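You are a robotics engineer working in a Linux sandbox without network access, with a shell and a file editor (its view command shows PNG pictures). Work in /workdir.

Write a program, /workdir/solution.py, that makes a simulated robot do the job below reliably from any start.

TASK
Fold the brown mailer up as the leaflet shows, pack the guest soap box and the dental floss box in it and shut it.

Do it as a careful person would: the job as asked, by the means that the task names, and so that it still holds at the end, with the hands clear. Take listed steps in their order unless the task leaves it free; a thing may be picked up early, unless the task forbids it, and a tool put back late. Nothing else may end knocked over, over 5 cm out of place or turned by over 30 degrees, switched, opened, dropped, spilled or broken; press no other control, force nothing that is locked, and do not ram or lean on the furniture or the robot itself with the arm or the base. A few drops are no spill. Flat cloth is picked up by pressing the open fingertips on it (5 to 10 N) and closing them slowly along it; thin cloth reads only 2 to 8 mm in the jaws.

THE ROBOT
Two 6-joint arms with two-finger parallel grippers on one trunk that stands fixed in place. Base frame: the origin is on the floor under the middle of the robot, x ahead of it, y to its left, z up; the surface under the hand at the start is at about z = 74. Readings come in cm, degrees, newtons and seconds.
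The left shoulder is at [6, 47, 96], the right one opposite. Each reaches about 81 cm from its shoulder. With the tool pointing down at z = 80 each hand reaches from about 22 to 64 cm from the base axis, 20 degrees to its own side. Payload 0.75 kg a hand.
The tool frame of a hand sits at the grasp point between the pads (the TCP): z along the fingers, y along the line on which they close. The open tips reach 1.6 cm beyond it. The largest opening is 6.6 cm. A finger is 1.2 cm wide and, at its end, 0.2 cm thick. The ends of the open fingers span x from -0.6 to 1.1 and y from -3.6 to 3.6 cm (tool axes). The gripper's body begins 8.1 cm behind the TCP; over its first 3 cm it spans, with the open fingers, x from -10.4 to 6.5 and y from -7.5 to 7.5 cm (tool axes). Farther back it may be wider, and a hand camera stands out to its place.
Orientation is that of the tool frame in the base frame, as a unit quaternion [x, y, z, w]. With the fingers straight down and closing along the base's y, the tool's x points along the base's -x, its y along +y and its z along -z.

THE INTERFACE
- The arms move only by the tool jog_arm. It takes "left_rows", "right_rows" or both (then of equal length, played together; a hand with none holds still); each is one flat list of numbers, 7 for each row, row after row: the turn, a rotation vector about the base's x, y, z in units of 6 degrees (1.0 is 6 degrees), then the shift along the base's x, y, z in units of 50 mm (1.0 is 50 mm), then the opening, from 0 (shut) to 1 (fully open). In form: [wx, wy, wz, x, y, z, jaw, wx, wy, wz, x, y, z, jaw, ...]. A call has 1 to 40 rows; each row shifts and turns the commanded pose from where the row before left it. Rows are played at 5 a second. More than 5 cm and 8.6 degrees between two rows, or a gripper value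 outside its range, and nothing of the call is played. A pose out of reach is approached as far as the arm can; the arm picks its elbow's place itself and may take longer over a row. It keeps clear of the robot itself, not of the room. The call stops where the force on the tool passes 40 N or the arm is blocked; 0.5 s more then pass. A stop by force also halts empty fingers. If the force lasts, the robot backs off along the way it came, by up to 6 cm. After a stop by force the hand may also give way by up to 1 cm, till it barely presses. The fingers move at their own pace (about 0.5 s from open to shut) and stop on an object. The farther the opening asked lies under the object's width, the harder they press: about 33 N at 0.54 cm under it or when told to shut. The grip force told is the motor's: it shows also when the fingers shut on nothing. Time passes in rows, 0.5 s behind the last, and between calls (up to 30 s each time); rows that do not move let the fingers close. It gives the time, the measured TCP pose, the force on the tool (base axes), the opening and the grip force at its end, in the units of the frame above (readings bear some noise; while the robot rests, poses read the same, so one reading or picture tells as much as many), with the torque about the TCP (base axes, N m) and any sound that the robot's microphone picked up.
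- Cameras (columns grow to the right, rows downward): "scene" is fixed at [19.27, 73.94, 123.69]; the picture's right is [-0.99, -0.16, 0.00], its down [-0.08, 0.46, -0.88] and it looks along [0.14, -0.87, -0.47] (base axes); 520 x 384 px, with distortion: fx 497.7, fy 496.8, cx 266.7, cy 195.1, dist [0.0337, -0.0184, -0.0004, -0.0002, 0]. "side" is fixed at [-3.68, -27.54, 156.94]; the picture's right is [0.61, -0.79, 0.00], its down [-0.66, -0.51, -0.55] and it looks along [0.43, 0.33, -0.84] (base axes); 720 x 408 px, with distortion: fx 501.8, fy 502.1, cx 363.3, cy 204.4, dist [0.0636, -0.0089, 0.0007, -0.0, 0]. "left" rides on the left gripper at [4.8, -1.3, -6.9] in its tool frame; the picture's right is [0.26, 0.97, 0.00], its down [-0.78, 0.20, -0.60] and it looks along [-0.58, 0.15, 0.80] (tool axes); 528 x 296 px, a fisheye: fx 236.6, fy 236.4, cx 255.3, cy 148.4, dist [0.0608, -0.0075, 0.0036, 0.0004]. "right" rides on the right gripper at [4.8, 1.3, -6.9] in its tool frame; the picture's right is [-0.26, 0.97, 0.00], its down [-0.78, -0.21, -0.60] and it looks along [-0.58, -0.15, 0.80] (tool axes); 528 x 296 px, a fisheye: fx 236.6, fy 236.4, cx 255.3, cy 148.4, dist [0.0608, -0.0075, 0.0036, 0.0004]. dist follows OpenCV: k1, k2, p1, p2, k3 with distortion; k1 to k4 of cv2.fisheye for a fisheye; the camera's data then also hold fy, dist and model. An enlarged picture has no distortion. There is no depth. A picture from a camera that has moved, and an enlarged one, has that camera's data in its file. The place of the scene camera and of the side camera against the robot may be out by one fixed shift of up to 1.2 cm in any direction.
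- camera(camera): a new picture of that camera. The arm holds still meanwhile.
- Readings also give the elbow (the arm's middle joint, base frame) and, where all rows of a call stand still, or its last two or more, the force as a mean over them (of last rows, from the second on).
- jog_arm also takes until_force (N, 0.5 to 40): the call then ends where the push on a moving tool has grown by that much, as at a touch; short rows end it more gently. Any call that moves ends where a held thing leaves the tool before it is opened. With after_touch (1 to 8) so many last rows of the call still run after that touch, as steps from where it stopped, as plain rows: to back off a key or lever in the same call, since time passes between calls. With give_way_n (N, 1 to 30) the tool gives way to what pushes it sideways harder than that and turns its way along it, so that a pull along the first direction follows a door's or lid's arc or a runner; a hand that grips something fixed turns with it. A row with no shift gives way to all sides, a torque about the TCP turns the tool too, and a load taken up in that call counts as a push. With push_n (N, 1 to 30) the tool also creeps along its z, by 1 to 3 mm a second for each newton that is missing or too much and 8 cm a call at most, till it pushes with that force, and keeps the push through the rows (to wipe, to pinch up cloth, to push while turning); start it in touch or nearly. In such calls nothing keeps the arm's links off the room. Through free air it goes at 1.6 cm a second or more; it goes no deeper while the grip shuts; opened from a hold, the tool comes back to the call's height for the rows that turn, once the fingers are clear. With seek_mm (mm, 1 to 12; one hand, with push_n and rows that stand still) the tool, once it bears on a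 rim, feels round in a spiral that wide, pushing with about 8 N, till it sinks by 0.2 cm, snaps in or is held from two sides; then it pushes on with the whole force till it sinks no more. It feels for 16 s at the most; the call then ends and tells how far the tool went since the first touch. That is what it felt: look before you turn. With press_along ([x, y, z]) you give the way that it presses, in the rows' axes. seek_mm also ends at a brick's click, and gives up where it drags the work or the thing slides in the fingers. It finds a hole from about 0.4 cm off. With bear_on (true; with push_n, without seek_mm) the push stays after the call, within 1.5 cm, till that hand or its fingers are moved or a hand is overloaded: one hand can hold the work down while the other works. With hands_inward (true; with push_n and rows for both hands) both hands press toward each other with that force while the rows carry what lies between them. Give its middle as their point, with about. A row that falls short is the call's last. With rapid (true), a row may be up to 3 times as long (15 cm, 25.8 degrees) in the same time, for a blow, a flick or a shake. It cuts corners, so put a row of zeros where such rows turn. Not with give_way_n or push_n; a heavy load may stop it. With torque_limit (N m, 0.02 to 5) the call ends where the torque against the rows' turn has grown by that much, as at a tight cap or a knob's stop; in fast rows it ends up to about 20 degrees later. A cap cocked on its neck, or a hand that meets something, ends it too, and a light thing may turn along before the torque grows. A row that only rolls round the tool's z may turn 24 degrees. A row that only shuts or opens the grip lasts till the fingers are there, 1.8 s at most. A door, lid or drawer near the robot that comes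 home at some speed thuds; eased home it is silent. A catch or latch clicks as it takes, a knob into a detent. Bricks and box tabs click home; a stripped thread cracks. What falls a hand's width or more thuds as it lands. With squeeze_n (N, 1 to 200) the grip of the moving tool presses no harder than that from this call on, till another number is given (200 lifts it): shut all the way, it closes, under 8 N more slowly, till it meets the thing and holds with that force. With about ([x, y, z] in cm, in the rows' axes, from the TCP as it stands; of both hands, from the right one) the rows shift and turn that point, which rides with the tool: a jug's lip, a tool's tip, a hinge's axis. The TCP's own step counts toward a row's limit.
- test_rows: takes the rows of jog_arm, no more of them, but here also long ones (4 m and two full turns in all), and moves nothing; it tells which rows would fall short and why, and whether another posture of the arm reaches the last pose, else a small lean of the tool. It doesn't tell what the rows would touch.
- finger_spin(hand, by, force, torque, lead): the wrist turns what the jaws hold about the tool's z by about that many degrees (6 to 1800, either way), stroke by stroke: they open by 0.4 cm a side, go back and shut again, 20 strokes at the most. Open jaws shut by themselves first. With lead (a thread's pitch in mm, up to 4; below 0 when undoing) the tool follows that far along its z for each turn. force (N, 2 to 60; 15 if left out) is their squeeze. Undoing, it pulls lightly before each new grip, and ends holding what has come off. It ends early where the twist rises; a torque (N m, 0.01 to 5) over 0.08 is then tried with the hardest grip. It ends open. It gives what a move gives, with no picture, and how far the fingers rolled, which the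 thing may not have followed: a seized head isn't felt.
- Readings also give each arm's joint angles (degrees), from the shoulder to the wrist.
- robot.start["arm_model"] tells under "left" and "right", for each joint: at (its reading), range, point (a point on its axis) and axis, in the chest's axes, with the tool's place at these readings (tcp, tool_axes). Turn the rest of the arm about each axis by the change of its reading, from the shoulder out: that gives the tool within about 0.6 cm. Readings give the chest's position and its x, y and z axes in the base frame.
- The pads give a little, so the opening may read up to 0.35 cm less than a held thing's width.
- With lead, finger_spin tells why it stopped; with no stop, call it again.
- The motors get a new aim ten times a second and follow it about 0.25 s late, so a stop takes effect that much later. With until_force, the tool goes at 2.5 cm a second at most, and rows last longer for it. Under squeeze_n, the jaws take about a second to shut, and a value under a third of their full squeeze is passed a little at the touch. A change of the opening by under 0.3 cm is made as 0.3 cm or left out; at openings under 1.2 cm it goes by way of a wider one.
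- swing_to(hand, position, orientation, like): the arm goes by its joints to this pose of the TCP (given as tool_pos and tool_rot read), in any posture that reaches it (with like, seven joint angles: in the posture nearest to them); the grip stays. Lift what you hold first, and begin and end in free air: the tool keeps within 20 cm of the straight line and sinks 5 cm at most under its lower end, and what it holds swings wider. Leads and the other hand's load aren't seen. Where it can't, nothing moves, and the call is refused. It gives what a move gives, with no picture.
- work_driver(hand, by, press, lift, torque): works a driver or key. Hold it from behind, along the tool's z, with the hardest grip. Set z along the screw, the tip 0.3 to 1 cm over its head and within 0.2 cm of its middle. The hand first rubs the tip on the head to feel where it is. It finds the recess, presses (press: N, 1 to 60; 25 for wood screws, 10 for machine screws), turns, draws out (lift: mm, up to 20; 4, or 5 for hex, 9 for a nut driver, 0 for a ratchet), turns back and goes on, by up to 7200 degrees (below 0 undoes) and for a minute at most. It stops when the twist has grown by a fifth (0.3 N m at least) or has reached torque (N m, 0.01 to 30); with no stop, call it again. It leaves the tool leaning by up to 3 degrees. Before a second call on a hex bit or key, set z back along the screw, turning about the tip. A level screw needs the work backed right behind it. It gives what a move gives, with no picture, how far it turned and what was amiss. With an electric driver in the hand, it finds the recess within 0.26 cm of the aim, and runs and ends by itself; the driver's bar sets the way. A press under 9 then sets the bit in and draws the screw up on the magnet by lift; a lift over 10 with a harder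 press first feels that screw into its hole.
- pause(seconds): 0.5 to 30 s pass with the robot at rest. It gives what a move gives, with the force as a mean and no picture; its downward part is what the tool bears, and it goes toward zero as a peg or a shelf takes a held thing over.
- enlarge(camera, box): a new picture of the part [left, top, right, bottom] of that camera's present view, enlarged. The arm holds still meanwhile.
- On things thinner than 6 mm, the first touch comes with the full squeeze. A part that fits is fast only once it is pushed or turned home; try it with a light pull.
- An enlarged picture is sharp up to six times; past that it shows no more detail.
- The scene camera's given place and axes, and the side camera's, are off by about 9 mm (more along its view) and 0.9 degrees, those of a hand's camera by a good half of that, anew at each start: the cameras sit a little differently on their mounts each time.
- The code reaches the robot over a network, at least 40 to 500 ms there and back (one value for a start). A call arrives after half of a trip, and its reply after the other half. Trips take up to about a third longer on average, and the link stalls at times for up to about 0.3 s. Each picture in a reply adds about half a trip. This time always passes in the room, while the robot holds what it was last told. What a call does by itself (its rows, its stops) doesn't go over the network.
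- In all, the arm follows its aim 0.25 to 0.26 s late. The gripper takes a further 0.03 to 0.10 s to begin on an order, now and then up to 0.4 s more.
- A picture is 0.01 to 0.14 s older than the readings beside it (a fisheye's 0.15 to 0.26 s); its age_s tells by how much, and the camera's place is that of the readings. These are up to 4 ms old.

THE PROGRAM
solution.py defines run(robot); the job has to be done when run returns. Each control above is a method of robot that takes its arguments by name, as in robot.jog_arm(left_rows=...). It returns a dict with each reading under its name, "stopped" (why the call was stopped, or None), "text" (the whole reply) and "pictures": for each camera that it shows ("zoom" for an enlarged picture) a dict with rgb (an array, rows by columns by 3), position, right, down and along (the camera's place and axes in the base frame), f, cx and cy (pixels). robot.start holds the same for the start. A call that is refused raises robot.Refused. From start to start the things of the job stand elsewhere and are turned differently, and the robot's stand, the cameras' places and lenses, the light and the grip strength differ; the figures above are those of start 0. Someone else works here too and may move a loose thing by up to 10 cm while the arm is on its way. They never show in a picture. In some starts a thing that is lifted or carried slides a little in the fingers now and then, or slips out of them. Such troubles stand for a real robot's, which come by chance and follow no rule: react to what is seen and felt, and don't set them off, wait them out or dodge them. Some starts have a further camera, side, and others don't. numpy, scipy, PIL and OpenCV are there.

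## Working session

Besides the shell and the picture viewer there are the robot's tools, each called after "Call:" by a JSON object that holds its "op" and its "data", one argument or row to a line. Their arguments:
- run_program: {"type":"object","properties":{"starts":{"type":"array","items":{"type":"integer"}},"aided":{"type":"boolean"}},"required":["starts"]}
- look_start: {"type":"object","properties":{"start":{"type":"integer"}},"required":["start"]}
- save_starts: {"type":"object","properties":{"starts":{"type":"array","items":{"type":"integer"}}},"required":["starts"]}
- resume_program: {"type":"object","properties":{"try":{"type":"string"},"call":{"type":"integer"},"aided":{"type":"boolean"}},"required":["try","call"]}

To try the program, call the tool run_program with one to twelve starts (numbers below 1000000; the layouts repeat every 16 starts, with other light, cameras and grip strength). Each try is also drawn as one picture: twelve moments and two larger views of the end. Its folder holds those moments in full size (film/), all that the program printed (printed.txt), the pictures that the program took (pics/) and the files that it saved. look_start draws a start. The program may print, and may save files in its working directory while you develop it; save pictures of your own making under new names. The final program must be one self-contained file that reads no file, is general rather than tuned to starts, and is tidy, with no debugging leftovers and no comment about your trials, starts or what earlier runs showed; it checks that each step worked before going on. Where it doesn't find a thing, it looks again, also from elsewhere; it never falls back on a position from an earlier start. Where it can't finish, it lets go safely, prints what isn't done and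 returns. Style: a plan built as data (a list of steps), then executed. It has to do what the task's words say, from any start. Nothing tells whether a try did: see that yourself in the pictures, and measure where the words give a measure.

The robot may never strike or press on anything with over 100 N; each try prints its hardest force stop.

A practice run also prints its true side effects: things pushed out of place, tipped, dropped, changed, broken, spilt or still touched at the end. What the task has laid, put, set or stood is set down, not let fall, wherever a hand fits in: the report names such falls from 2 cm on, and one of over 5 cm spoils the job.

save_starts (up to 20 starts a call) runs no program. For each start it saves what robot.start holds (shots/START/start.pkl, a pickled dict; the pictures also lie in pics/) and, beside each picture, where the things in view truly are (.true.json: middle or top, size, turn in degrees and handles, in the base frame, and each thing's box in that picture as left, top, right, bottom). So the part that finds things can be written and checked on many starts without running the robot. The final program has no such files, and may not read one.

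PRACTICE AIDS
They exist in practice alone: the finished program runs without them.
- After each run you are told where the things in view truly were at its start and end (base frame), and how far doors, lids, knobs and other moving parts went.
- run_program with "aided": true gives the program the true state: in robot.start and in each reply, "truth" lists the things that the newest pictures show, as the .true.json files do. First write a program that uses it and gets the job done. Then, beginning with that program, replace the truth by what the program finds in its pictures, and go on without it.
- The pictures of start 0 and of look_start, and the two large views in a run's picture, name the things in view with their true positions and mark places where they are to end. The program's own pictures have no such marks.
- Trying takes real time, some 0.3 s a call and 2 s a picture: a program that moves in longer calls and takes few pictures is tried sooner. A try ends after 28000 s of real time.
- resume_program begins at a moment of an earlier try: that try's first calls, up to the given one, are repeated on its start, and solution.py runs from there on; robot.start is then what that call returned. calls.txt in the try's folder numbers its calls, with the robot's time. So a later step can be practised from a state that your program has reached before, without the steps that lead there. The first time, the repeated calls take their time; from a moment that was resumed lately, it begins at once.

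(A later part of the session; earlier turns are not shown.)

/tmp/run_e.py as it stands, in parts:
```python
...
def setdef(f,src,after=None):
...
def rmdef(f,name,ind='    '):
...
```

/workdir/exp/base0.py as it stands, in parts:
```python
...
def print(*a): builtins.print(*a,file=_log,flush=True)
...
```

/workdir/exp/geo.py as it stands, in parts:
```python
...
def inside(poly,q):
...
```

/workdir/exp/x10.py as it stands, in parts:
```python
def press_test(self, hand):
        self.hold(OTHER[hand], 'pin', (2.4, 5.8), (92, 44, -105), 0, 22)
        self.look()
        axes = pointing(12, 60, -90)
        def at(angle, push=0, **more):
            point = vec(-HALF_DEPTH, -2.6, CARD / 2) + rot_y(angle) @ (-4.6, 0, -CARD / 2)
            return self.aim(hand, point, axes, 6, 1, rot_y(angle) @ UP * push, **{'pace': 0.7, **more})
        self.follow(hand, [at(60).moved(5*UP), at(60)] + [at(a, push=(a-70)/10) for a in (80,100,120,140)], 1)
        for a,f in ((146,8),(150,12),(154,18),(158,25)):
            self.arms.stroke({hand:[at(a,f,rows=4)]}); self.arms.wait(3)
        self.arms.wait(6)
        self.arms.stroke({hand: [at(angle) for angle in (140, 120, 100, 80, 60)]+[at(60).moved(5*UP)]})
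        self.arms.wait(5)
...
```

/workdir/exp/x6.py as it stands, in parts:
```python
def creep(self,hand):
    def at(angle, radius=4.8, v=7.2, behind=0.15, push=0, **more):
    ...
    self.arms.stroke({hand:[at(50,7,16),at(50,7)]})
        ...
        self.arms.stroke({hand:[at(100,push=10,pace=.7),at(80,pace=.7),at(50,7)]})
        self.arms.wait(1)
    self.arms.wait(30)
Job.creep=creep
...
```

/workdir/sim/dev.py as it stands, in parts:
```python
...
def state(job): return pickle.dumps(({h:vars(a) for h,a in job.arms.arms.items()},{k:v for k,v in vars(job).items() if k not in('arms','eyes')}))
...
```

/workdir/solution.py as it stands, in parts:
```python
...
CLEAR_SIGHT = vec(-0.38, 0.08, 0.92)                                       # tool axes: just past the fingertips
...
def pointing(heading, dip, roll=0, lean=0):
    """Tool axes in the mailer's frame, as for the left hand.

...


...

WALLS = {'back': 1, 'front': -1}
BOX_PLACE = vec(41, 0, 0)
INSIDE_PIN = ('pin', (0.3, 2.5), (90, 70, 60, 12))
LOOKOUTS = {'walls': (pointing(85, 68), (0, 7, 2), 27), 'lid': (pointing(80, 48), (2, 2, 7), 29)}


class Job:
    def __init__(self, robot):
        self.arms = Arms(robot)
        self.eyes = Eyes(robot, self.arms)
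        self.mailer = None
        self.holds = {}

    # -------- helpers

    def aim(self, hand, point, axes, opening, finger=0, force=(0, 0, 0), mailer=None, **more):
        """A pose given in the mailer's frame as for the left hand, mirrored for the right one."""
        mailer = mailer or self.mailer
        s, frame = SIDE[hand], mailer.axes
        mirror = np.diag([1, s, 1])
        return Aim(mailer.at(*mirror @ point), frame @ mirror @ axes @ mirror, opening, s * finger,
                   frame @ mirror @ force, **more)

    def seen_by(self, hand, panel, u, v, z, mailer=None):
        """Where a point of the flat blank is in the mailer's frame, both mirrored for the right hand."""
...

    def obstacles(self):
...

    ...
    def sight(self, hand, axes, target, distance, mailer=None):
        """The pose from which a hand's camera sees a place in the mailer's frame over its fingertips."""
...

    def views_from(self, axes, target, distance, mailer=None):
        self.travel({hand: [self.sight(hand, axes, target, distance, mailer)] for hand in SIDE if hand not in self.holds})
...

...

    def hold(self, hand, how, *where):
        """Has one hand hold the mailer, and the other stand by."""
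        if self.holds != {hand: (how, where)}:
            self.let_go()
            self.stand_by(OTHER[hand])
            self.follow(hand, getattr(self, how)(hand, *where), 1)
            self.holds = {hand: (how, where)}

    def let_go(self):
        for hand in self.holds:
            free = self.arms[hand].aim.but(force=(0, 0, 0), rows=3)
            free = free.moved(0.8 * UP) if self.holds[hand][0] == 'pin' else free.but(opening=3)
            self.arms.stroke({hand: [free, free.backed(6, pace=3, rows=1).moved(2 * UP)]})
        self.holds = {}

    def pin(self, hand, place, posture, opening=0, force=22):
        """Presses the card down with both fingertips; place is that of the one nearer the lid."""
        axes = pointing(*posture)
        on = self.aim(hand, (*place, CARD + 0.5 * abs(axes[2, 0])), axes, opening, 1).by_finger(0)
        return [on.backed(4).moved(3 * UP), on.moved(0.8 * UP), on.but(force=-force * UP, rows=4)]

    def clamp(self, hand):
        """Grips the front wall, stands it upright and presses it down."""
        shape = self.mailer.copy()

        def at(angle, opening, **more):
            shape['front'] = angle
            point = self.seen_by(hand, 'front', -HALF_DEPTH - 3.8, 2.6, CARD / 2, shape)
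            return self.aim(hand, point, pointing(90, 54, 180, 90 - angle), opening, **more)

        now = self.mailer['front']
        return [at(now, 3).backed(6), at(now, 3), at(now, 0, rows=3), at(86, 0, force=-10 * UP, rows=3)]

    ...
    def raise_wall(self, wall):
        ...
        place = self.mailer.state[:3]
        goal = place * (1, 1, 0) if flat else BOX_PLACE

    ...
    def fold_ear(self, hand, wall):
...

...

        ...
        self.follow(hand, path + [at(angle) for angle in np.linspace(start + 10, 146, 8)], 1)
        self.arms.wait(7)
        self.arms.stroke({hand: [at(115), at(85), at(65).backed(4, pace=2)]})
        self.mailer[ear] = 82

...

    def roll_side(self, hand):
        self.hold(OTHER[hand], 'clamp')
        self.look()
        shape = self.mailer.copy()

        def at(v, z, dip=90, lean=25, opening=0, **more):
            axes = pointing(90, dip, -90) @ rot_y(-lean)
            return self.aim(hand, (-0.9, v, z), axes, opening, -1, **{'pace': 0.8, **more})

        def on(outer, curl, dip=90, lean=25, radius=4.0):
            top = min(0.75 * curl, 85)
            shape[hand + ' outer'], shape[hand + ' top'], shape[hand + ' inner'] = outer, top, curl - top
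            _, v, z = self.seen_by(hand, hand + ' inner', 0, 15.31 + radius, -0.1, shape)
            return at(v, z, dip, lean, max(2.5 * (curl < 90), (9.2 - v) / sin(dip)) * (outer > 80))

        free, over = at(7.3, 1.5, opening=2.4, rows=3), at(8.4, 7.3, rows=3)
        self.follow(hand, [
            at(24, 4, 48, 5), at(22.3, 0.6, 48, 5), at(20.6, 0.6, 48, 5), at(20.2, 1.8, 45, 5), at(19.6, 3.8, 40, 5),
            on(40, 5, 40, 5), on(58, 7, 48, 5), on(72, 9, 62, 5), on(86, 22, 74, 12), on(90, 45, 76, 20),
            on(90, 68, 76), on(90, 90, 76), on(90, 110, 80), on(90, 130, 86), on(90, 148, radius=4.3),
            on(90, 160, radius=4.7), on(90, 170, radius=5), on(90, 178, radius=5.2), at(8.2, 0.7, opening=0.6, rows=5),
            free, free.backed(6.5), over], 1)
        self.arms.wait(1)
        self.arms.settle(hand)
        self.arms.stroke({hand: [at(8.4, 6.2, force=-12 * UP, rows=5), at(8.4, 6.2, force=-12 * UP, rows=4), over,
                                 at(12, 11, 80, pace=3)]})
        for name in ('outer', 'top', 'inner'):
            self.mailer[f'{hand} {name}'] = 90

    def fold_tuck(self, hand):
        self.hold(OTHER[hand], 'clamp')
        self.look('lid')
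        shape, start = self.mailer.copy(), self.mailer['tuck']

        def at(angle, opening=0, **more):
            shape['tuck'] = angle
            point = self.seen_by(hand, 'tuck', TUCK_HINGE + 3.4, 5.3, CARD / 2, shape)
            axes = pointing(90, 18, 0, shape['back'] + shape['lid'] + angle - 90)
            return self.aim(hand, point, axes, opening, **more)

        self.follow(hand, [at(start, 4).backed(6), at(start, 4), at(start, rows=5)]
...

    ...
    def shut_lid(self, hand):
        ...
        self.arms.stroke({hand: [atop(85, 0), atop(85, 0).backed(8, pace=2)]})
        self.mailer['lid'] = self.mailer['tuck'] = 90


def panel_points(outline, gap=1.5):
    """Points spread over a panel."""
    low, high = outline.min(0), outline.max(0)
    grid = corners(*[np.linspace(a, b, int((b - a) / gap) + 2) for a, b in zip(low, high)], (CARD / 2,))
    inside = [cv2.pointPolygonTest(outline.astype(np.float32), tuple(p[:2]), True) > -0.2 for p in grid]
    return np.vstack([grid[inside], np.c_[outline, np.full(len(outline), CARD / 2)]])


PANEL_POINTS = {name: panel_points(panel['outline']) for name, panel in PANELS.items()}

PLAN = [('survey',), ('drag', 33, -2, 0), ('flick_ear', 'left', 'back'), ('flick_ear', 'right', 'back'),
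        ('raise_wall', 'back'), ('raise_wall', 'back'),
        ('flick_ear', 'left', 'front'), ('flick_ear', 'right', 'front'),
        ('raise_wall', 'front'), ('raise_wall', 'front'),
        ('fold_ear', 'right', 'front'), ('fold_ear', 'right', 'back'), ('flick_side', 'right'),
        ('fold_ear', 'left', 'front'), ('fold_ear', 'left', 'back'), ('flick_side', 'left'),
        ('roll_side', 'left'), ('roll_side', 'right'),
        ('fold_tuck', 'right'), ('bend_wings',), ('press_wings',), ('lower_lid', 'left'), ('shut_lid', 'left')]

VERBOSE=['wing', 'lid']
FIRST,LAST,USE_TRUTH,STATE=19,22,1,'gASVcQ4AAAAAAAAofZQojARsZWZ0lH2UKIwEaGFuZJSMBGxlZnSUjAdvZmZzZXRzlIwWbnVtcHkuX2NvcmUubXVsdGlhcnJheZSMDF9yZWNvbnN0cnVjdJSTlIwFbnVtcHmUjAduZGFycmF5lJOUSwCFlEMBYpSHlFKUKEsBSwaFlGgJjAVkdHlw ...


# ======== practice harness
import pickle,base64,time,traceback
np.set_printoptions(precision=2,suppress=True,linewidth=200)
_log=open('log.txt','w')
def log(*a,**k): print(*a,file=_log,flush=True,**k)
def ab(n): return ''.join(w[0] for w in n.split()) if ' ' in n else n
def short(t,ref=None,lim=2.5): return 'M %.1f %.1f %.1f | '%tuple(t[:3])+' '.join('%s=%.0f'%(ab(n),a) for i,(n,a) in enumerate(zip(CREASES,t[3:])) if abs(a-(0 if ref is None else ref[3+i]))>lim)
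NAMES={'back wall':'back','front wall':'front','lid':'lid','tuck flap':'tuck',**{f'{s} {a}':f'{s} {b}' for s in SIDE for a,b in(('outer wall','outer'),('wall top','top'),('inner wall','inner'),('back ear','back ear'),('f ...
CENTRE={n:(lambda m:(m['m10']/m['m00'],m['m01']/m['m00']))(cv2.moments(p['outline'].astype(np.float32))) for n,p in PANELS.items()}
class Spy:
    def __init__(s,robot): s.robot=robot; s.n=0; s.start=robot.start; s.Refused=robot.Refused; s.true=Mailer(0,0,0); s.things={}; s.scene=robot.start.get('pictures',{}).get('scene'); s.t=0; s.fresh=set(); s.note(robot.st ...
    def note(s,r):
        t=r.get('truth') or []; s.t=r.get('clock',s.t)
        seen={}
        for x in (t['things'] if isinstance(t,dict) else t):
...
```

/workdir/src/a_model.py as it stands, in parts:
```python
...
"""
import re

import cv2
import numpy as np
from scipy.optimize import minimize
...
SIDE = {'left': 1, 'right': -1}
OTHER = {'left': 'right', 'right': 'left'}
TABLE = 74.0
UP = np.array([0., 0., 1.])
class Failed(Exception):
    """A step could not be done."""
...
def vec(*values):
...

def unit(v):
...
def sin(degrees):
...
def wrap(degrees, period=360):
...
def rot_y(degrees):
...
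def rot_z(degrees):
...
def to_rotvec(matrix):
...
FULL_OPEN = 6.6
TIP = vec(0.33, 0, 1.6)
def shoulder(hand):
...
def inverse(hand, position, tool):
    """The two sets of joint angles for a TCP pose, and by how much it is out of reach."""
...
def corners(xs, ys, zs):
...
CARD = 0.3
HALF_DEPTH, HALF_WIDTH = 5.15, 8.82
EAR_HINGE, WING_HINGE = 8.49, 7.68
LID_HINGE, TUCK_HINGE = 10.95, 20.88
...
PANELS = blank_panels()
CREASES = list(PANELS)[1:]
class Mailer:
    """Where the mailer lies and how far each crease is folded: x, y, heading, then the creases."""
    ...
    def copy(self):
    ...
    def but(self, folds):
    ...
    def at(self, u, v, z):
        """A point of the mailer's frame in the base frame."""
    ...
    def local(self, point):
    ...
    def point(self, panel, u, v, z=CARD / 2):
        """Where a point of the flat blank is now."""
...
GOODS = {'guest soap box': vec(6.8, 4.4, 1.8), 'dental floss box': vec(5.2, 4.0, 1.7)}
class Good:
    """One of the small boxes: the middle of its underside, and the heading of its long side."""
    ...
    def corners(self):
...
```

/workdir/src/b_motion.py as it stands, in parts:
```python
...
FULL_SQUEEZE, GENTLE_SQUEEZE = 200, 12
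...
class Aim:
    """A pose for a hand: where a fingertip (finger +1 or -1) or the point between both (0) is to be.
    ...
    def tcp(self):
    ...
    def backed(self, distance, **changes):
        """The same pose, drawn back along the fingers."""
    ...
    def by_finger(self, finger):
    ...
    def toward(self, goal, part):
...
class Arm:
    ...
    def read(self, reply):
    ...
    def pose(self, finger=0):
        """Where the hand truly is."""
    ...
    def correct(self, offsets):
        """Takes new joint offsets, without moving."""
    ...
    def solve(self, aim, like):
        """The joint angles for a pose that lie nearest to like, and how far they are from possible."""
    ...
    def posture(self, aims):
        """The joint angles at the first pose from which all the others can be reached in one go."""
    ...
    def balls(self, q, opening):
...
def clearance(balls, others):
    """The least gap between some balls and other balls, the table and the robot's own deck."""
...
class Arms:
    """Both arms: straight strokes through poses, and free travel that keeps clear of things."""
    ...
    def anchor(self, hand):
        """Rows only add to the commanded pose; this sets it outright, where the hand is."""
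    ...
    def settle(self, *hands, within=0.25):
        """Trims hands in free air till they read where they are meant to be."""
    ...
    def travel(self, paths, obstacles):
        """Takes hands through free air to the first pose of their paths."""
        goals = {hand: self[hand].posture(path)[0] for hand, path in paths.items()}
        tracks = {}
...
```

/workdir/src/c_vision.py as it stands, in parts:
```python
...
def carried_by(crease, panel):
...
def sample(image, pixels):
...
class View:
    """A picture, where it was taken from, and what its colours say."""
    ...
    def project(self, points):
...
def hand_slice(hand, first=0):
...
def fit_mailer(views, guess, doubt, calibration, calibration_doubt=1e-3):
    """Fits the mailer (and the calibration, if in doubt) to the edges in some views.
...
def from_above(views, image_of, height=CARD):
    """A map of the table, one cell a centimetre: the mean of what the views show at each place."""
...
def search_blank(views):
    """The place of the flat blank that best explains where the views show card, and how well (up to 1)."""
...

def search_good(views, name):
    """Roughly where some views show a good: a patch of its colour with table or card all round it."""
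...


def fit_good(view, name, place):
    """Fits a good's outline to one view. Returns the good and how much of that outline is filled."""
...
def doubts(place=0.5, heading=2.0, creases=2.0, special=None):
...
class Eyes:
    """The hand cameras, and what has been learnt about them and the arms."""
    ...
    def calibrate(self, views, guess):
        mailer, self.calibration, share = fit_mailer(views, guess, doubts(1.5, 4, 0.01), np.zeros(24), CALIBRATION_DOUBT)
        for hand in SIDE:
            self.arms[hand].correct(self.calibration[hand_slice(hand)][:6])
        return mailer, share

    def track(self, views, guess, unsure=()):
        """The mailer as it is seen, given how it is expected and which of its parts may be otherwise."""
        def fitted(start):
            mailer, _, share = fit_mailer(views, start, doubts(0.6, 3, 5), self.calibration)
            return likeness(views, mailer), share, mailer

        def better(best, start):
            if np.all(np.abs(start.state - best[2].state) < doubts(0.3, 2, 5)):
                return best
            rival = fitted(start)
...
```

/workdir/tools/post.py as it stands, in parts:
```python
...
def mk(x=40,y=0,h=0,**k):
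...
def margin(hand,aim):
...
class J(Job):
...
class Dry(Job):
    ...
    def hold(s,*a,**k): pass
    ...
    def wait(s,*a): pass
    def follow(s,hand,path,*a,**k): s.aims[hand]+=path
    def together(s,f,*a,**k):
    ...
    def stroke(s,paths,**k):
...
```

```bash
cd /workdir && export OMP_NUM_THREADS=1 && tools/e <<'EOF'
sub(V,"fit_mailer(views, start, doubts(0.6, 3, 5), self.calibration)","fit_mailer(views, start, doubts(0.6, 3, 4), self.calibration)")
setdef(V,'''def doubts(place, heading, creases):
    return np.r_[place, place, heading, np.full(len(CREASES), creases)]
''')
sub(V,'''            self.arms[hand].correct(self.calibration[hand_slice(hand)][:6])
        return mailer, share''','''            self.arms[hand].correct(self.calibration[hand_slice(hand)][:6])
        return mailer, share

    def spot(self, hand, name, near=None):
        """A good as a hand's camera sees it now, near a place or anywhere on the table; None if it does not."""
        view = self.view(hand)
        place = search_good([view], name) if near is None else near
        if place is not None:
            good, filled = fit_good(view, name, place)
            if filled > 0.6 and sample(view.open, view.project(good.corners())).mean() > 0.45:
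                return good
        return None''')
sub(V,'''def search_good(''','''def room_on_table(views, blank, goods):
    """For each cell of the map, how far it lies from the table's edge and from things that stand there."""
    free = (from_above(views, lambda view: view.table) > 0.6).astype(np.uint8)
    taken = [np.array([blank.at(u, v, 0) for u, v in panel['outline']]) for panel in PANELS.values()]
    for outline in taken + [good.corners() for good in goods]:
        cells = cv2.convexHull(np.round((outline - GRID[0, 0])[:, 1::-1]).astype(np.int32))
        cv2.fillConvexPoly(free, cells, 1)
    free = cv2.morphologyEx(free, cv2.MORPH_CLOSE, cv2.getStructuringElement(cv2.MORPH_ELLIPSE, (7, 7)))
    return cv2.distanceTransform(free, cv2.DIST_L2, 5) - cv2.distanceTransform(1 - free, cv2.DIST_L2, 5)


def search_good(''')

s=open(D).read()
a=s.index("WALLS = "); b=s.index("    # -------- helpers")
s=s[:a]+'''WALLS = {'back': 1, 'front': -1}
ROLL = ('outer', 'top', 'inner')
INSIDE_PIN = ('pin', (0.3, 2.5), (90, 70, 60, 12))
PACKING = pointing(0, 70, 180)
ELBOW_ROOM = 30.5           # the hands work low over the table this far to either side of the mailer


class Job:
    def __init__(self, robot):
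        self.robot = robot
        self.arms = Arms(robot)
        self.eyes = Eyes(robot, self.arms)
        self.mailer = Mailer(34, 0, 0)
        self.seen = False           # whether nothing has touched the mailer since the last look
        self.room = None
        self.places = {}
        self.goods = {}
        self.holds = {}
        self.clicked = set()

'''+s[b:]
open(D,'w').write(s)
sub(D,"self.look('lid')","self.look()",0)
sub(D,"place * (1, 1, 0) if flat else BOX_PLACE","place * (1, 1, 0) if flat else self.places['box']")
sub(D,"        self.arms.wait(1)\n","",0)
sub(D,"opening=0, force=22","opening=0, force=19")
sub(D,'''        for hand in SIDE:
            self.arms[hand].squeeze = GENTLE_SQUEEZE
        self.arms.stroke({hand: [self.arms[hand].aim.by_finger(0).but(opening=0, rows=6)] for hand in SIDE})
        self.arms.wait(5)
        for hand in SIDE:
            self.arms[hand].squeeze = FULL_SQUEEZE
            self.arms[hand].aim = at(hand, 158)
        self.arms.stroke({hand: [at(hand, 140), at(hand, 120), at(hand, 100), at(hand, 85), at(hand, 85).backed(8, pace=2)]
                          for hand in SIDE})''','''        self.arms.wait(7)
        self.arms.stroke({hand: [at(hand, angle, rows=3) for angle in (140, 120, 100, 85)] + [at(hand, 85).backed(8, pace=2)]
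                          for hand in SIDE})''')
setdef(D,'''    def lookout(self):
        return (pointing(80, 48), (2, 2, 7), 29) if self.is_tray() else (pointing(85, 68), (0, 7, 2), 27)

    def stand_by(self, *hands):
        self.travel({hand: [self.sight(hand, *self.lookout())] for hand in hands})

    def look(self, unsure=()):
        """Finds the mailer and its folds anew, if need be from higher up."""
        if self.seen:
            return
        if self.is_tray():
            self.mailer = self.mailer.but({crease: 89 for crease in CREASES if not carried_by('lid', crease)})
        for lookout in (self.lookout(), (pointing(90, 88), (0, 0, 0), 42), (pointing(70, 80), (0, 0, 0), 36)):
            self.check_reach(lookout)
            views = self.views_from(*lookout, self.check_reach(lookout))
            mailer, share = self.eyes.track(views, self.mailer, unsure)
            if share > 0.42:
                moved = np.linalg.norm(mailer.at(0, 0, 0) - self.mailer.at(0, 0, 0))
                self.mailer, self.seen = mailer, True
                if self.holds and moved > 2.5:
                    raise Failed('the mailer has slipped from under the hand')
                return
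            if self.holds:
                raise Failed('the mailer is not where it is held')
        raise Failed('the mailer is not to be seen')

    def over(self, hand, place, dip=None):
        """Tool axes that suit a place on the table: straight down when near, leaning when far."""
        x, y, _ = place - shoulder(hand)
        return pointing(-np.degrees(np.arctan2(y, x)), dip or np.interp(np.hypot(x, y), (35, 60), (90, 62)))

    def peer(self, hand, place, axes, distance):
        """Takes a hand to where its camera sees a place."""
        camera = place - axes @ (CLEAR_SIGHT * (1, SIDE[hand], 1)) * distance
        return Aim(camera + axes @ (TIP - (4.8, -1.3 * SIDE[hand], -6.9)), axes, FULL_OPEN)

    def survey(self):
        """Finds the flat mailer, tunes arms and cameras on it, and chooses where on the table to work."""
        views = [self.eyes.view(hand) for hand in SIDE]
        for target in ((4, 27, 0), (2, 0, 0)):
            views += self.views_from(pointing(90 - 1.5 * target[1], 90), target, 38)
        mailer, match = search_blank(views[2:] + [View(self.robot.camera(camera='scene')['pictures']['scene'])])
        if match < 0.3:
            self.mailer = Mailer(self.mailer.state[0] + 5, 0, 0)
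            raise Failed('the flat mailer is not to be seen')
        x, y, _ = mailer.at(4, 0, 0)
        self.mailer, middle = mailer, Mailer(np.clip(x, 34, 42), np.clip(y, -7, 7), 0)
        for axes, target, distance in [(pointing(90, 72, 65), (-3, 6, 0), 21), (pointing(90, 88), (0, 7, 0), 19),
                                       (pointing(100, 55, -20), (2, 0, 5), 22), (pointing(100, 50, -90), (9, 5, 0), 22),
                                       (pointing(90, 75, -70), (5, 7, 0), 22), (pointing(30, 75, -50), (4, 12, 0), 22)]:
            views += self.views_from(axes, target, distance, middle)
        self.mailer, share = self.eyes.calibrate(views, mailer)
        if share < SURE_SHARE:
            self.mailer = Mailer(34, 0, 0)
            raise Failed('the pictures of the mailer do not agree')
        found = {name: search_good(views[:6], name) for name in GOODS}
        self.goods = {name: Good(name, place, None) for name, place in found.items() if place is not None}
        self.room = room_on_table(views[:6], self.mailer, self.goods.values())
        self.places = {'blank': self.best_place(33, 26.5), 'box': self.best_place(41, 12)}

    def best_place(self, liked, length):
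        """Where the mailer has room on the table and both hands reach it well."""
        needed = [(u, s * v, 0) for s in (1, -1) for u, v in
                  [(-9, 16), (-4, 20), (-1, 23), (9, 16), (0.7 * length, 12.6), (length, 6), (length, 0)]]
        places = corners(np.arange(30, 45), np.arange(-6, 7), (0,))
        room = sample(self.room, (places[:, None] + needed - GRID[0, 0])[..., 1::-1])
        return places[np.argmin(np.abs(places - (liked, 0, 0)) @ (1, 1.2, 0) + 4 * np.maximum(2 - room, 0).max(1))]
''',after='views_from')
sub(D,'''            self.check_reach(lookout)
            views = self.views_from(*lookout, self.check_reach(lookout))
''','''            x, y, heading = self.mailer.state[:3]
            views = self.views_from(*lookout, Mailer(np.clip(x, 30, 48), np.clip(y, -10, 10), np.clip(heading, -10, 10)))
''')
sub(V,"[good.corners() for good in goods]","[good.place + corners((-4, 4), (-4, 4), (0,)) for good in goods]")
setdef(D,'''    def hold(self, hand, how, *where):
        """Has one hand hold the mailer, and the other look at it."""
        if self.holds != {hand: (how, where)}:
            self.let_go()
            self.stand_by(OTHER[hand])
            self.holds, self.seen = {hand: (how, where)}, False
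            self.follow(hand, getattr(self, how)(hand, *where), 1)
            excess = self.arms[hand].force[2] - 25
            if excess > 0:
                self.arms.stroke({hand: [self.arms[hand].aim.but(force=self.arms[hand].aim.force + excess * UP, rows=1)]})
        self.look()

    def let_go(self):
        holds, self.holds = self.holds, {}
        for hand, (how, _) in holds.items():
            free = self.arms[hand].aim.but(force=(0, 0, 0), rows=3)
            free = free.but(opening=3) if how == 'clamp' else free.moved(0.8 * UP)
            self.seen = False
            self.arms.stroke({hand: [free, free.backed(6, pace=3, rows=1).moved(2 * UP)]})

    def back_off(self):
        """Frees both hands from whatever they were doing."""
        self.holds, self.seen = {}, False
        for hand in SIDE:
            self.arms[hand].squeeze = FULL_SQUEEZE
            here = self.arms[hand].pose()
            free = here.but(opening=min(here.opening + 2, FULL_OPEN), rows=4).moved(0.4 * UP)
            if here.point[2] < TABLE + 20:
                with suppress(Failed, self.robot.Refused):
                    self.arms.stroke({hand: [free, free.backed(6, rows=1).moved(2 * UP)]})
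''')
s=open(D).read()
s=re.sub(r"(        self\.hold\(OTHER\[hand\].*\n)        self\.look\(\)\n",r"\1",s)
open(D,'w').write(s)
rmdef(D,'drag')
setdef(D,'''    def work_place(self):
        return self.places['blank' if self.mailer['back'] < 60 else 'box']

    def line_up(self):
        """Slides the mailer to where it is worked on, with its lid away from the robot."""
        self.let_go()
        self.look()
        standing = max(self.mailer[hand + ' outer'] for hand in SIDE) > 20
        if standing:
            self.hold(self.nearer_hand(self.mailer.at(0, 0, 0)), 'clamp')
        stages = [self.mailer.copy() for _ in range(6)]
        for stage, part in zip(stages, np.linspace(0, 1, 6)):
            stage.state[:3] += part * (self.work_place() - stage.state[:3])
        if standing:
            self.arms.stroke({hand: [self.clamp(hand, stage)[-1].but(force=(0, 0, 0)) for stage in stages]
                              for hand in self.holds})
            self.mailer = stages[-1]
            self.let_go()
            return
        turned = self.mailer.state[2]
        spread = rot_z(-turned / 2)[:, 1] * np.interp(abs(turned), (10, 25), (11.5, 8))

        def slide(hand):
            path = [Aim(stage.at(*vec(2, 0, CARD + 0.2) + SIDE[hand] * spread), pointing(95 * SIDE[hand], 62), 0,
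                        force=-5 * UP, pace=1, rows=2) for stage in stages]
            path[1:] = [b.but(force=b.force + 3 * unit(b.point - a.point + 1e-9)) for a, b in zip(path, path[1:])]
            return [path[0].moved(lift * UP, force=(0, 0, 0)) for lift in (3, 0.8)] + path + [path[-1].but(force=-5 * UP)] \\
                + [path[-1].moved(lift * UP, force=(0, 0, 0), pace=3) for lift in (0.8, 4)]

        self.together(slide, 1)
        self.mailer = stages[-1]

    # -------- the goods

    def nearer_hand(self, place):
        return 'left' if place[1] > 0 else 'right'

    def find(self, name):
        """Looks for a good where it was last seen, then in the mailer, then all over the table."""
        last = [self.goods.pop(name).place] if name in self.goods else []
        places = last + [self.mailer.at(0, 0, 0)] + list(corners((36, 54), (22, -22, 42, -42), (TABLE,)))
        for place in places:
            hand = self.nearer_hand(place)
            if self.is_tray() and self.is_within(place):
                self.travel({hand: [self.aim(hand, (-0.5, 0, 12), PACKING, FULL_OPEN)]})
                guesses = [self.mailer.at(0.4, v, CARD) for v in (2.7, -2.7)]
            else:
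                beside = self.mailer['back'] > 20 and np.linalg.norm(self.mailer.local(place)) < 27
                self.travel({hand: [self.peer(hand, place, self.over(hand, place), 36 if beside else 24)]})
                guesses = [None]
            self.arms.wait(0.5)
            for guess in guesses:
                good = self.eyes.spot(hand, name, guess)
                if good:
                    self.goods[name] = good
                    return good
            self.stand_by(hand)
        raise Failed(f'the {name} is not to be seen')

    def slide_good(self, good, goal, axes=None):
        """Draws a good over the table with a fingertip on its top."""
        hand = self.nearer_hand(good.place)
        start, end = (Aim(place + (good.size[2] + 0.1) * UP, self.over(hand, place) if axes is None else axes, 1.5,
                          force=-4 * UP, rows=3) for place in (good.place, goal))
        self.follow(hand, [start.backed(0).moved(lift * UP) for lift in (6, 0.8)]
                    + [start, end.but(force=end.force + 2 * unit(goal - good.place)), end]
                    + [end.backed(0).moved(lift * UP, pace=3, rows=2) for lift in (0.8, 6)], 1)
        good.place = goal

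    def set_aside(self, name):
        """Slides a good to the nearest place that is out of the hands' way and easy to pick it from."""
        self.let_go()
        good = self.find(name)
        if not self.is_aside(name):
            hand, y = self.nearer_hand(good.place), GRID[..., 1]
            aside = np.min([SIDE[hand] * (y - place[1]) for place in self.places.values()], 0)
            lacking = np.max([ELBOW_ROOM + 3 - aside, 7 - self.room, 31 - GRID[..., 0], 0 * y,
                              np.linalg.norm((GRID - shoulder(hand))[..., :2], axis=2) - 54], 0)
            cost = np.linalg.norm(GRID - good.place, axis=2) + 8 * lacking
            self.slide_good(good, GRID[np.unravel_index(cost.argmin(), cost.shape)])
            self.find(name)

    def grip_on(self, hand, good):
        """The better of the two grips across a good that let the hand reach into the mailer with it."""
        arm, options = self.arms[hand], []
        for heading in (good.heading, good.heading + 180):
            grip = Aim(good.place + 0.75 * UP, rot_z(heading) @ PACKING, FULL_OPEN)
            q, short = arm.posture([grip.moved(7 * UP), grip])
            gap = clearance(arm.balls(q, FULL_OPEN)[:6] - (0, 0, 7, 0), self.obstacles())
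            options.append((1000 * short + 100 * max(1 - gap, 0) + 0.1 * abs(q[5] - PACKING_ROLL), heading, grip))
        return min(options)[2]

    def pack(self, name):
        self.let_go()
        self.look()
        good = self.find(name)
        hand = self.nearer_hand(good.place)
        taken = [self.mailer.local(other.place)[1] for other in self.goods.values()
                 if other is not good and self.is_within(other.place)]
        goal = self.mailer.at(0.5, 2.8 * (-np.sign(taken[0]) if taken else SIDE[hand]), CARD)
        if self.is_within(good.place):
            if not self.is_packed(name):
                self.slide_good(good, goal, self.mailer.axes @ PACKING)
        else:
            if not self.is_aside(name, 25):
                self.set_aside(name)
            self.carry(hand, self.pick(hand, name), goal)
        self.find(name)

    def pick(self, hand, name):
        """Comes down on a good, looking again on the way, and grips it gently."""
        arm, good = self.arms[hand], self.goods[name]
        grip = self.grip_on(hand, good)
        self.travel({hand: [grip.moved(7 * UP), grip]})
        for height in (3, 0):
            self.arms.wait(0.5)
            again = self.eyes.spot(hand, name, good.place)
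            if not again or np.linalg.norm(again.place - good.place) > 1.5 or abs(wrap(again.heading - good.heading, 180)) > 15:
                raise Failed(f'the {name} is not where it was')
            grip = grip.moved(again.place - good.place, axes=rot_z(wrap(again.heading - good.heading, 180)) @ grip.axes)
            good = self.goods[name] = again
            self.arms.stroke({hand: [grip.moved(height * UP)]})
            self.arms.settle(hand)
        arm.squeeze = GENTLE_SQUEEZE
        self.arms.stroke({hand: [grip.but(opening=0), grip.but(opening=0, rows=5)]})
        self.check_grip(hand, good)
        return good

    def check_grip(self, hand, good):
        if abs(self.arms[hand].width - good.size[1] + 0.1) > 0.55:
            raise Failed(f'the {good.name} is not between the fingers')

    def carry(self, hand, good, goal):
        """Carries a good low over the table, lifts it over the side wall and sets it down inside."""
        arm, grip = self.arms[hand], self.arms[hand].aim
        held = grip.moved(1.2 * UP, rows=2)
        twist = -SIDE[hand] * (arm.wanted[5] - PACKING_ROLL)
        twist += wrap(to_rotvec(self.mailer.axes @ PACKING @ grip.axes.T)[2] - twist)
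        beside, above = (self.aim(hand, (-1, v, z), PACKING, 0, pace=2.5) for v, z in ((16.5, 2), (15.5, 8)))
        self.arms.stroke({hand: [held.but(axes=rot_z(part * twist) @ held.axes) for part in np.linspace(0, 1, 5)] + [beside]})
        good.place = vec(*beside.point[:2], TABLE)
        self.check_grip(hand, good)
        self.arms.wait(0.5)
        tips = arm.pose().point
        seen = self.eyes.spot(hand, good.name, tips - 0.75 * UP)
        slid = np.clip((seen.place - tips) @ self.mailer.axes[:, 0], -0.6, 2.5) if seen else 0
        down = Aim(goal + 0.7 * UP - slid * self.mailer.axes[:, 0], above.axes, 0, pace=1.8)
        self.seen = False
        self.arms.stroke({hand: [above, down.moved(7 * UP, pace=2.5), down.moved(2.2 * UP)]})
        good.place = goal
        self.arms.settle(hand)
        self.arms.stroke({hand: [down.but(rows=3), down.but(force=-2 * UP, rows=2)]})
        arm.squeeze = FULL_SQUEEZE
        free = down.but(opening=good.size[1] + 0.9)
        self.arms.stroke({hand: [free, free.but(rows=3), free.moved(2 * UP), self.aim(hand, (-0.5, 1, 12), PACKING, free.opening)]})
''',after='clamp')
sub(D,'''    def clamp(self, hand):
        """Grips the front wall, stands it upright and presses it down."""
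        shape = self.mailer.copy()''','''    def clamp(self, hand, mailer=None):
        """Grips the front wall, stands it upright and presses it down."""
        shape = (mailer or self.mailer).copy()''')
sub(D,"pointing(90, 54, 180, 90 - angle), opening, **more)","pointing(90, 54, 180, 90 - angle), opening, mailer=shape, **more)")
sub(D,"ELBOW_ROOM = ","PACKING_ROLL = -140         # about where the wrist's last joint stands then\nELBOW_ROOM = ")
EOF
python3 - <<'EOF'
exec(open('/workdir/tools/post.py').read())
j=J(mk(41,0,0))
for h in SIDE:
    for p in((0.5,2.8,1),(0.5,-2.8,8),(-1,16,2),(-5,34,2),(-.5,0,12)):
        print(h,p,margin(h,j.aim(h,p,PACKING,0)),margin(h,j.aim(h,p,rot_z(20)@PACKING,0))[2][5].round())
EOF
```

```text
left (0.5, 2.8, 1) (np.float64(18.429679194652934), np.float64(52.22919183088833), array([  57.8,   49.6,   72.1,  -22.4,   49.6, -108.9])) -91.0
left (0.5, -2.8, 8) (np.float64(13.948400260651098), np.float64(57.37139290509248), array([  60.8,   54.1,   48.7,  -18.8,   68.3, -113.6])) -96.0
left (-1, 16, 2) (np.float64(36.68609643796758), np.float64(40.66169579399048), array([  49.7,   31.3,  106.9,  -29.5,   32. , -106.4])) -87.0
left (-5, 34, 2) (np.float64(35.217305690553104), np.float64(25.82388989471136), array([ 30.2,  14.8, 140.8, -55.3,  12.1, -96.6])) -80.0
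left (-0.5, 0, 12) (np.float64(24.277945791563155), np.float64(55.05508237617778), array([  60.3,   43.7,   60.6,  -18.9,   66.7, -113.5])) -95.0
right (0.5, 2.8, 1) (np.float64(18.429679194652934), np.float64(52.22919183088833), array([  57.8,   49.6,   72.1,  -22.4,   49.6, -108.9])) -91.0
right (0.5, -2.8, 8) (np.float64(13.948400260651098), np.float64(57.37139290509248), array([  60.8,   54.1,   48.7,  -18.8,   68.3, -113.6])) -96.0
right (-1, 16, 2) (np.float64(36.68609643796758), np.float64(40.66169579399048), array([  49.7,   31.3,  106.9,  -29.5,   32. , -106.4])) -87.0
right (-5, 34, 2) (np.float64(35.217305690553104), np.float64(25.82388989471136), array([ 30.2,  14.8, 140.8, -55.3,  12.1, -96.6])) -80.0
right (-0.5, 0, 12) (np.float64(24.277945791563155), np.float64(55.05508237617778), array([  60.3,   43.7,   60.6,  -18.9,   66.7, -113.5])) -95.0
```

```bash
cd /workdir && export OMP_NUM_THREADS=1 && tools/e <<'EOF'
setdef(B,'''    def strain(self, aims, like):
        """How far from possible it is to go through some poses, beginning with joint angles near like."""
        q, worst = self.solve(aims[0], like)
        for before, after in zip(aims, aims[1:]):
            for part in (0.33, 0.67, 1):
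                q, excess = self.solve(before.toward(after, part), q)
                worst = max(worst, excess)
        return worst

    def posture(self, aims):
        """The joint angles at the first pose from which all the others are best reached in one go."""
        return min(inverse(self.hand, aims[0].tcp(), aims[0].axes)[0], key=lambda q: 1000 * self.strain(aims, q)
                   + np.abs(q - self.wanted).max() + 120 * (q[4] * self.wanted[4] < 0))
''',after='solve')
sub(B,"self[hand].posture(path)[0]","self[hand].posture(path)")
sub(B,"200, 12","200, 10")
sub(D,"PACKING_ROLL = -140         # about where the wrist's last joint stands then\n","")
sub(D,'''            q, short = arm.posture([grip.moved(7 * UP), grip])
            gap = clearance(arm.balls(q, FULL_OPEN)[:6] - (0, 0, 7, 0), self.obstacles())
            options.append((1000 * short + 100 * max(1 - gap, 0) + 0.1 * abs(q[5] - PACKING_ROLL), heading, grip))
''','''            q = arm.posture([grip])
            body = arm.balls(q, FULL_OPEN)[:6]
            gap = min(clearance(body, self.obstacles()), self.room_at(body).min() * 0.3 + 1)
            options.append((1000 * arm.strain([grip, grip.moved(7 * UP)], q) + 30 * max(1 - gap, 0) + 0.1 * abs(q[5]),
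                            heading, grip))
''')
sub(D,"that let the hand reach into the mailer with it","with the lean that the hand needs in the mailer")
sub(D,"sample(self.room, (places[:, None] + needed - GRID[0, 0])[..., 1::-1])","self.room_at(places[:, None] + needed)")
setdef(D,'''    def room_at(self, points):
        return sample(self.room, points[..., 1::-1] - GRID[0, 0, 1::-1])
''',after='survey')
s=open(D).read(); a=s.index("        twist = -SIDE"); b=s.index("        good.place = vec(*beside")
s=s[:a]+'''        square, beside, above = (self.aim(hand, point, PACKING, 0, pace=2.5)
                                 for point in ((-2, 29, 2), (-1, 16.5, 2), (-1, 15.5, 8)))
        twist = to_rotvec(square.axes @ grip.axes.T)[2]
        ways = [[held.toward(square, part).but(axes=rot_z(part * degrees) @ held.axes) for part in np.linspace(0, 1, 7)]
                for degrees in (twist, twist - 360 * np.sign(twist))]
        self.arms.stroke({hand: min(ways, key=lambda way: arm.strain(way, arm.wanted)) + [beside]})
'''+s[b:]
a=s.index("    def roll_side"); b=s.index("    def fold_tuck")
s=s[:a]+'''    def roll_side(self, hand):
        """Stands a side up, rolls it over the ears and presses on it till its tab clicks into the slot."""
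        self.hold(OTHER[hand], 'clamp')
        names = [f'{hand} {name}' for name in ROLL]
        outer, curl = self.mailer[names[0]], self.mailer[names[1]] + self.mailer[names[2]]

        def at(v, z, dip=90, lean=25, opening=0, **more):
            axes = pointing(90, dip, -90) @ rot_y(-lean)
            return self.aim(hand, (-0.9, v, z), axes, opening, -1, **{'pace': 0.8, **more})

        def outside(panel, v, outer, curl):
            top = min(0.75 * curl, 85)
            return self.seen_by(hand, f'{hand} {panel}', 0, v, -0.1, self.mailer.but(dict(zip(names, (outer, top, curl - top)))))[1:]

        def on(outer, curl, dip=90, lean=25, radius=4.0):
            v, z = outside('inner', INNER_HINGE + radius, outer, curl)
            return at(v, z, dip, lean, max(2.5 * (curl < 90), (9.2 - v) / sin(dip)) * (outer > 80))

        def astride(outer, curl):
            inner = outside('inner', INNER_HINGE + 3.5, outer, curl)
            v, z = outside('outer', HALF_WIDTH + 4.3, outer, curl) - inner
            return at(*inner, np.degrees(np.arctan2(v, -z)), np.interp(outer, (40, 90), (5, 25)), np.hypot(v, z))

        free, over = at(7.3, 1.5, opening=2.4, rows=3), at(8.4, 7.3, rows=3)
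        down = [on(90, 130, 86), on(90, 148, radius=4.3), on(90, 160, radius=4.7), on(90, 170, radius=5),
                on(90, 178, radius=5.2), at(8.2, 0.7, opening=0.6, rows=5), free, free.backed(6.5), over]
        if curl < 70:
            path = [at(24, 4, 48, 5), at(22.3, 0.6, 48, 5), at(20.6, 0.6, 48, 5), at(20.2, 1.8, 45, 5), at(19.6, 3.8, 40, 5),
                    on(40, 5, 40, 5), on(58, 7, 48, 5), on(72, 9, 62, 5), on(86, 22, 74, 12), on(90, 45, 76, 20),
                    on(90, 68, 76), on(90, 90, 76), on(90, 110, 80)] + down
        elif outer < 72:
            touch = astride(outer, curl)
            path = [touch.backed(6), touch.backed(1.5), touch, astride((outer + 90) / 2, curl),
                    astride(90, max(curl, 110))] + down
        else:
            path = [at(4.5, 9, opening=5.5), at(4.5, 7, opening=5.5), at(4.5, 2.5, opening=5.5)] + down[2:]
        self.clicked.discard(hand)
        self.arms.heard = ''
        self.follow(hand, path, 1)
        self.arms.settle(hand)
        self.arms.stroke({hand: [at(8.4, 6.2, force=-12 * UP, rows=5), at(8.4, 6.2, force=-12 * UP, rows=4), over,
                                 at(12, 11, 80, pace=3)]})
        self.mailer = self.mailer.but(dict.fromkeys(names, 90))
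        if 'click' in self.arms.heard:
            self.clicked.add(hand)

'''+s[b:]
s=s.replace('''        self.mailer['lid'] = self.mailer['tuck'] = 90
''','''        self.mailer['lid'] = self.mailer['tuck'] = 90
        self.let_go()

    # -------- what counts as done

    def is_surveyed(self):
        return bool(self.places)

    def is_within(self, place):
        return bool(np.all(np.abs(self.mailer.local(place)[:2]) < (HALF_DEPTH, HALF_WIDTH)))

    def is_aside(self, name):
        """Whether a good lies out of the hands' way and within easy reach."""
        if name not in self.goods:
            return False
        place = self.goods[name].place
        return all(abs(place[1] - y) > ELBOW_ROOM for _, y, _ in self.places.values()) and place[0] > 26 \\
            and np.linalg.norm((place - shoulder(self.nearer_hand(place)))[:2]) < 58

    def is_cleared(self, name):
        return self.is_tray() or self.is_aside(name)

    def is_lined_up(self):
        off = self.mailer.state[:3] - self.work_place()
        return self.is_shut() or np.hypot(*off[:2]) < (3.5 if self.mailer['back'] > 10 else 2) and abs(off[2]) < 8

    def is_flicked(self, hand, wall):
        return self.mailer[f'{hand} {wall} ear'] > 7 or self.mailer[wall] > 12

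    def is_lifted(self, wall):
        return self.mailer[wall] >= 22

    def is_upright(self, wall):
        return self.mailer[wall] > 83.5 or any(self.mailer[f'{hand} {wall} ear'] > 45 for hand in SIDE)

    def is_turned_in(self, hand, wall):
        return self.mailer[f'{hand} {wall} ear'] > 70 or self.mailer[hand + ' outer'] > 30

    def is_curled(self, hand):
        return self.seen_by(hand, hand + ' inner', 0, 20.85, 0)[2] > 0.8 or self.mailer[hand + ' outer'] > 30

    def is_rolled(self, hand):
        return hand in self.clicked and self.mailer[hand + ' outer'] > 75

    def is_tray(self):
        return all(map(self.is_rolled, SIDE))

    def is_packed(self, name):
        return name in self.packed

    def is_folded(self, degrees, *creases):
        return all(self.mailer[crease] > degrees for crease in creases) or self.is_shut()

    def is_shut(self):
        return self.mailer['lid'] > 84
''')
s=s.replace('''        if self.is_within(good.place):
            if not self.is_packed(name):
                self.slide_good(good, goal, self.mailer.axes @ PACKING)
        else:
            if not self.is_aside(name, 25):
                self.set_aside(name)
            self.carry(hand, self.pick(hand, name), goal)
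        self.find(name)
''','''        if not self.is_within(good.place):
            if not self.is_aside(name):
                self.set_aside(name)
            self.carry(hand, self.pick(hand, name), goal)
        elif not self.lies_well(good):
            self.slide_good(good, goal, self.mailer.axes @ PACKING)
        if self.lies_well(self.find(name)):
            self.packed[name] = self.mailer.local(self.goods[name].place)[1]

    def lies_well(self, good):
        """Whether a good lies in the mailer, clear of where the wings and the tuck flap come down."""
        return bool(np.all(np.abs(self.mailer.local(good.corners())[:, :2] - (0.7, 0)) < (4.7, 6.9)))
''')
a=s.index("        taken = [self.mailer.local(other"); b=s.index("        if not self.is_within(good.place):")
s=s[:a]+'''        goal = self.mailer.at(0.5, 2.8 * (-np.sign(sum(self.packed.values())) or SIDE[hand]), CARD)
'''+s[b:]
s=s.replace("        self.holds = {}\n        self.clicked","        self.packed = {}            # for each packed good, how far to the left it lies\n        self.holds = {}\n        self.clicked")
open(D,'w').write(s)
sub(M,"EAR_HINGE, WING_HINGE = 8.49, 7.68","EAR_HINGE, WING_HINGE, INNER_HINGE = 8.49, 7.68, 15.31")
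sub(M,"import re\n","import re\nfrom collections import Counter, namedtuple\nfrom contextlib import suppress\n")
s=open(D).read(); s=s[:s.index('\nPLAN = ')]+'''

# ---------------------------------------------------------------- the plan

# act and done are a method of Job with its arguments; moves names the parts to look at afterwards.
# A step that is not needed is left as it is once its tries are used up.
Step = namedtuple('Step', 'words act done moves tries needed', defaults=((), 4, True))


def make_plan():
    plan = [Step('find the mailer', (Job.survey,), (Job.is_surveyed,))]
    plan += [Step(f'slide the {name} aside', (Job.set_aside, name), (Job.is_cleared, name), tries=3, needed=False)
             for name in GOODS]
    plan += [Step('line the mailer up', (Job.line_up,), (Job.is_lined_up,), tries=10, needed=False)]
    for wall in WALLS:
        plan += [Step(f'lift the {hand} {wall} ear', (Job.flick_ear, hand, wall), (Job.is_flicked, hand, wall),
                      [f'{hand} {wall} ear'], 6) for hand in SIDE]
        moves = [wall] + [f'{hand} {wall} ear' for hand in SIDE]
        plan += [Step(f'lift the {wall} wall', (Job.raise_wall, wall), (Job.is_lifted, wall), moves),
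                 Step(f'stand the {wall} wall up', (Job.raise_wall, wall), (Job.is_folded, 72, wall), moves),
                 Step(f'square the {wall} wall', (Job.raise_wall, wall), (Job.is_upright, wall), moves, 1, False)]
    for hand in ('right', 'left'):
        plan += [Step(f'turn the {hand} {wall} ear in', (Job.fold_ear, hand, wall), (Job.is_turned_in, hand, wall),
                      [f'{hand} {wall} ear']) for wall in ('front', 'back')]
        plan += [Step(f'lift the {hand} side', (Job.flick_side, hand), (Job.is_curled, hand), [hand + ' inner'], 6)]
    plan += [Step(f'roll the {hand} side in', (Job.roll_side, hand), (Job.is_rolled, hand), [hand], 5) for hand in SIDE]
    plan += [Step(f'pack the {name}', (Job.pack, name), (Job.is_packed, name), tries=7) for name in GOODS]
    wings = [hand + ' wing' for hand in SIDE]
    return plan + [Step('fold the tuck flap', (Job.fold_tuck, 'right'), (Job.is_folded, 55, 'tuck'), ['tuck']),
                   Step('bend the wings', (Job.bend_wings,), (Job.is_folded, 30, *wings), wings),
                   Step('square the wings', (Job.press_wings,), (Job.is_folded, 84, *wings), wings),
                   Step('lower the lid', (Job.lower_lid, 'left'), (Job.is_folded, 28, 'lid'), ['lid']),
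                   Step('shut the lid', (Job.shut_lid, 'left'), (Job.is_shut,), ['lid', 'tuck'], 5)]


def work(job, plan):
    """Always does the first step that is not done, and looks at what came of it."""
    tried = Counter()
    while True:
        left = [step for step in plan
                if not step.done[0](job, *step.done[1:]) and (step.needed or tried[step.words] < step.tries)]
        if not left or tried[left[0].words] == left[0].tries:
            return left
        step = left[0]
        tried[step.words] += 1
        job.attempt(step)


def run(robot):
    job = Job(robot)
    for hand in SIDE:
        job.arms.anchor(hand)
    left = work(job, make_plan())
    with suppress(Failed, robot.Refused):
        job.let_go()
        job.stand_by(*SIDE)
    print('Not done: ' + ', '.join(step.words for step in left if step.needed) if left else 'The mailer is packed and shut.')
'''
s=s.replace('''    # -------- helpers
''','''    def attempt(self, step):
        """Does a step and looks at the mailer; where something goes wrong, the hands back off first."""
        for act in (lambda: step.act[0](self, *step.act[1:]), None, None):
            try:
                if act:
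                    act()
                    self.seen = False
                elif self.places:
                    self.look(step.moves)
            except (Failed, self.robot.Refused) as trouble:
                print(f'Trouble as I {step.words}: {trouble}')
                self.back_off()

    # -------- helpers
''')
open(D,'w').write(s)
EOF
sed -n '/def jog_arm/,$p' sim/lsim.py | cut -c1-220 | head -30; grep -n "soap\|floss" sim/lsim.py | cut -c1-260
```

```text
    def jog_arm(s,left_rows=None,right_rows=None,squeeze_n=None):
        rows={h:np.reshape(r,(-1,7)) for h,r in(('left',left_rows),('right',right_rows)) if r is not None}; s.calls+=1
        n={len(r) for r in rows.values()}; assert len(n)==1; n=n.pop(); assert 1<=n<=40
        for r in rows.values():
            if np.linalg.norm(r[:,:3],axis=1).max()*6>8.6 or np.linalg.norm(r[:,3:6],axis=1).max()>1 or r[:,6].min()<0 or r[:,6].max()>1: raise Refused('row too long')
        s.wait(0.1); st=s.st; stopped=None
        for h in rows:
            if squeeze_n: st['sq'][h]=squeeze_n
        for i in range(n):
            q0={h:st['q'][h].copy() for h in rows}; q1={}
            for h,r in rows.items():
                p,R=st['cmd'][h]; st['cmd'][h]=(p+r[i,3:6]*5,from_rotvec(r[i,:3]*6)@R); q1[h]=s.aim(h,st['cmd'][h][0]+s.rng.normal(0,.06,3)*s.noise,from_rotvec(s.rng.normal(0,.25,3)*s.noise)@st['cmd'][h][1]) if np.abs(r[
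            N=max(10,int(max(np.abs(q1[h]-q0[h]).max() for h in rows)/2.5))
            for k in range(N):
                for h in rows: st['q'][h]=q0[h]+(q1[h]-q0[h])*(k+1)/N
                s.tick()
                if k%5==4:
                    for h in rows:
                        F=np.linalg.norm(s.wrench(h)[0]); s.maxF=max(s.maxF,F)
                        if F>40: stopped=f'stopped in row {i+1} ({h} hand): the force on the tool passed its limit'
                if stopped: break
            if stopped:
                s.events[(s.tag,'STOP',stopped[:32])]=[s.d.time,40]
                for h in SIDE: q=s.joints(h)-s.sag(h); st['q'][h]=q; st['cmd'][h]=forward(h,q)[:2]
                break
        s.wait(0.5); r=s.read(stopped); s.wait(0.1); return r
    def swing_to(s,hand,position,orientation,like=None):
        st=s.st; st['cmd'][hand]=(np.array(position),Rotation.from_quat(orientation).as_matrix()); q0=st['q'][hand].copy()
        if like is not None: st['q'][hand]=np.delete(like,2)
        q1=s.aim(hand,*st['cmd'][hand]); N=max(15,int(np.abs(q1-q0).max()))
50:        for n,xy,sz,m,col in(('soap',L[3:5],(6.8,4.4,1.8),0.04,(235,150,180)),('floss',L[5:7],(5.2,4,1.7),0.018,(110,170,235))):
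```

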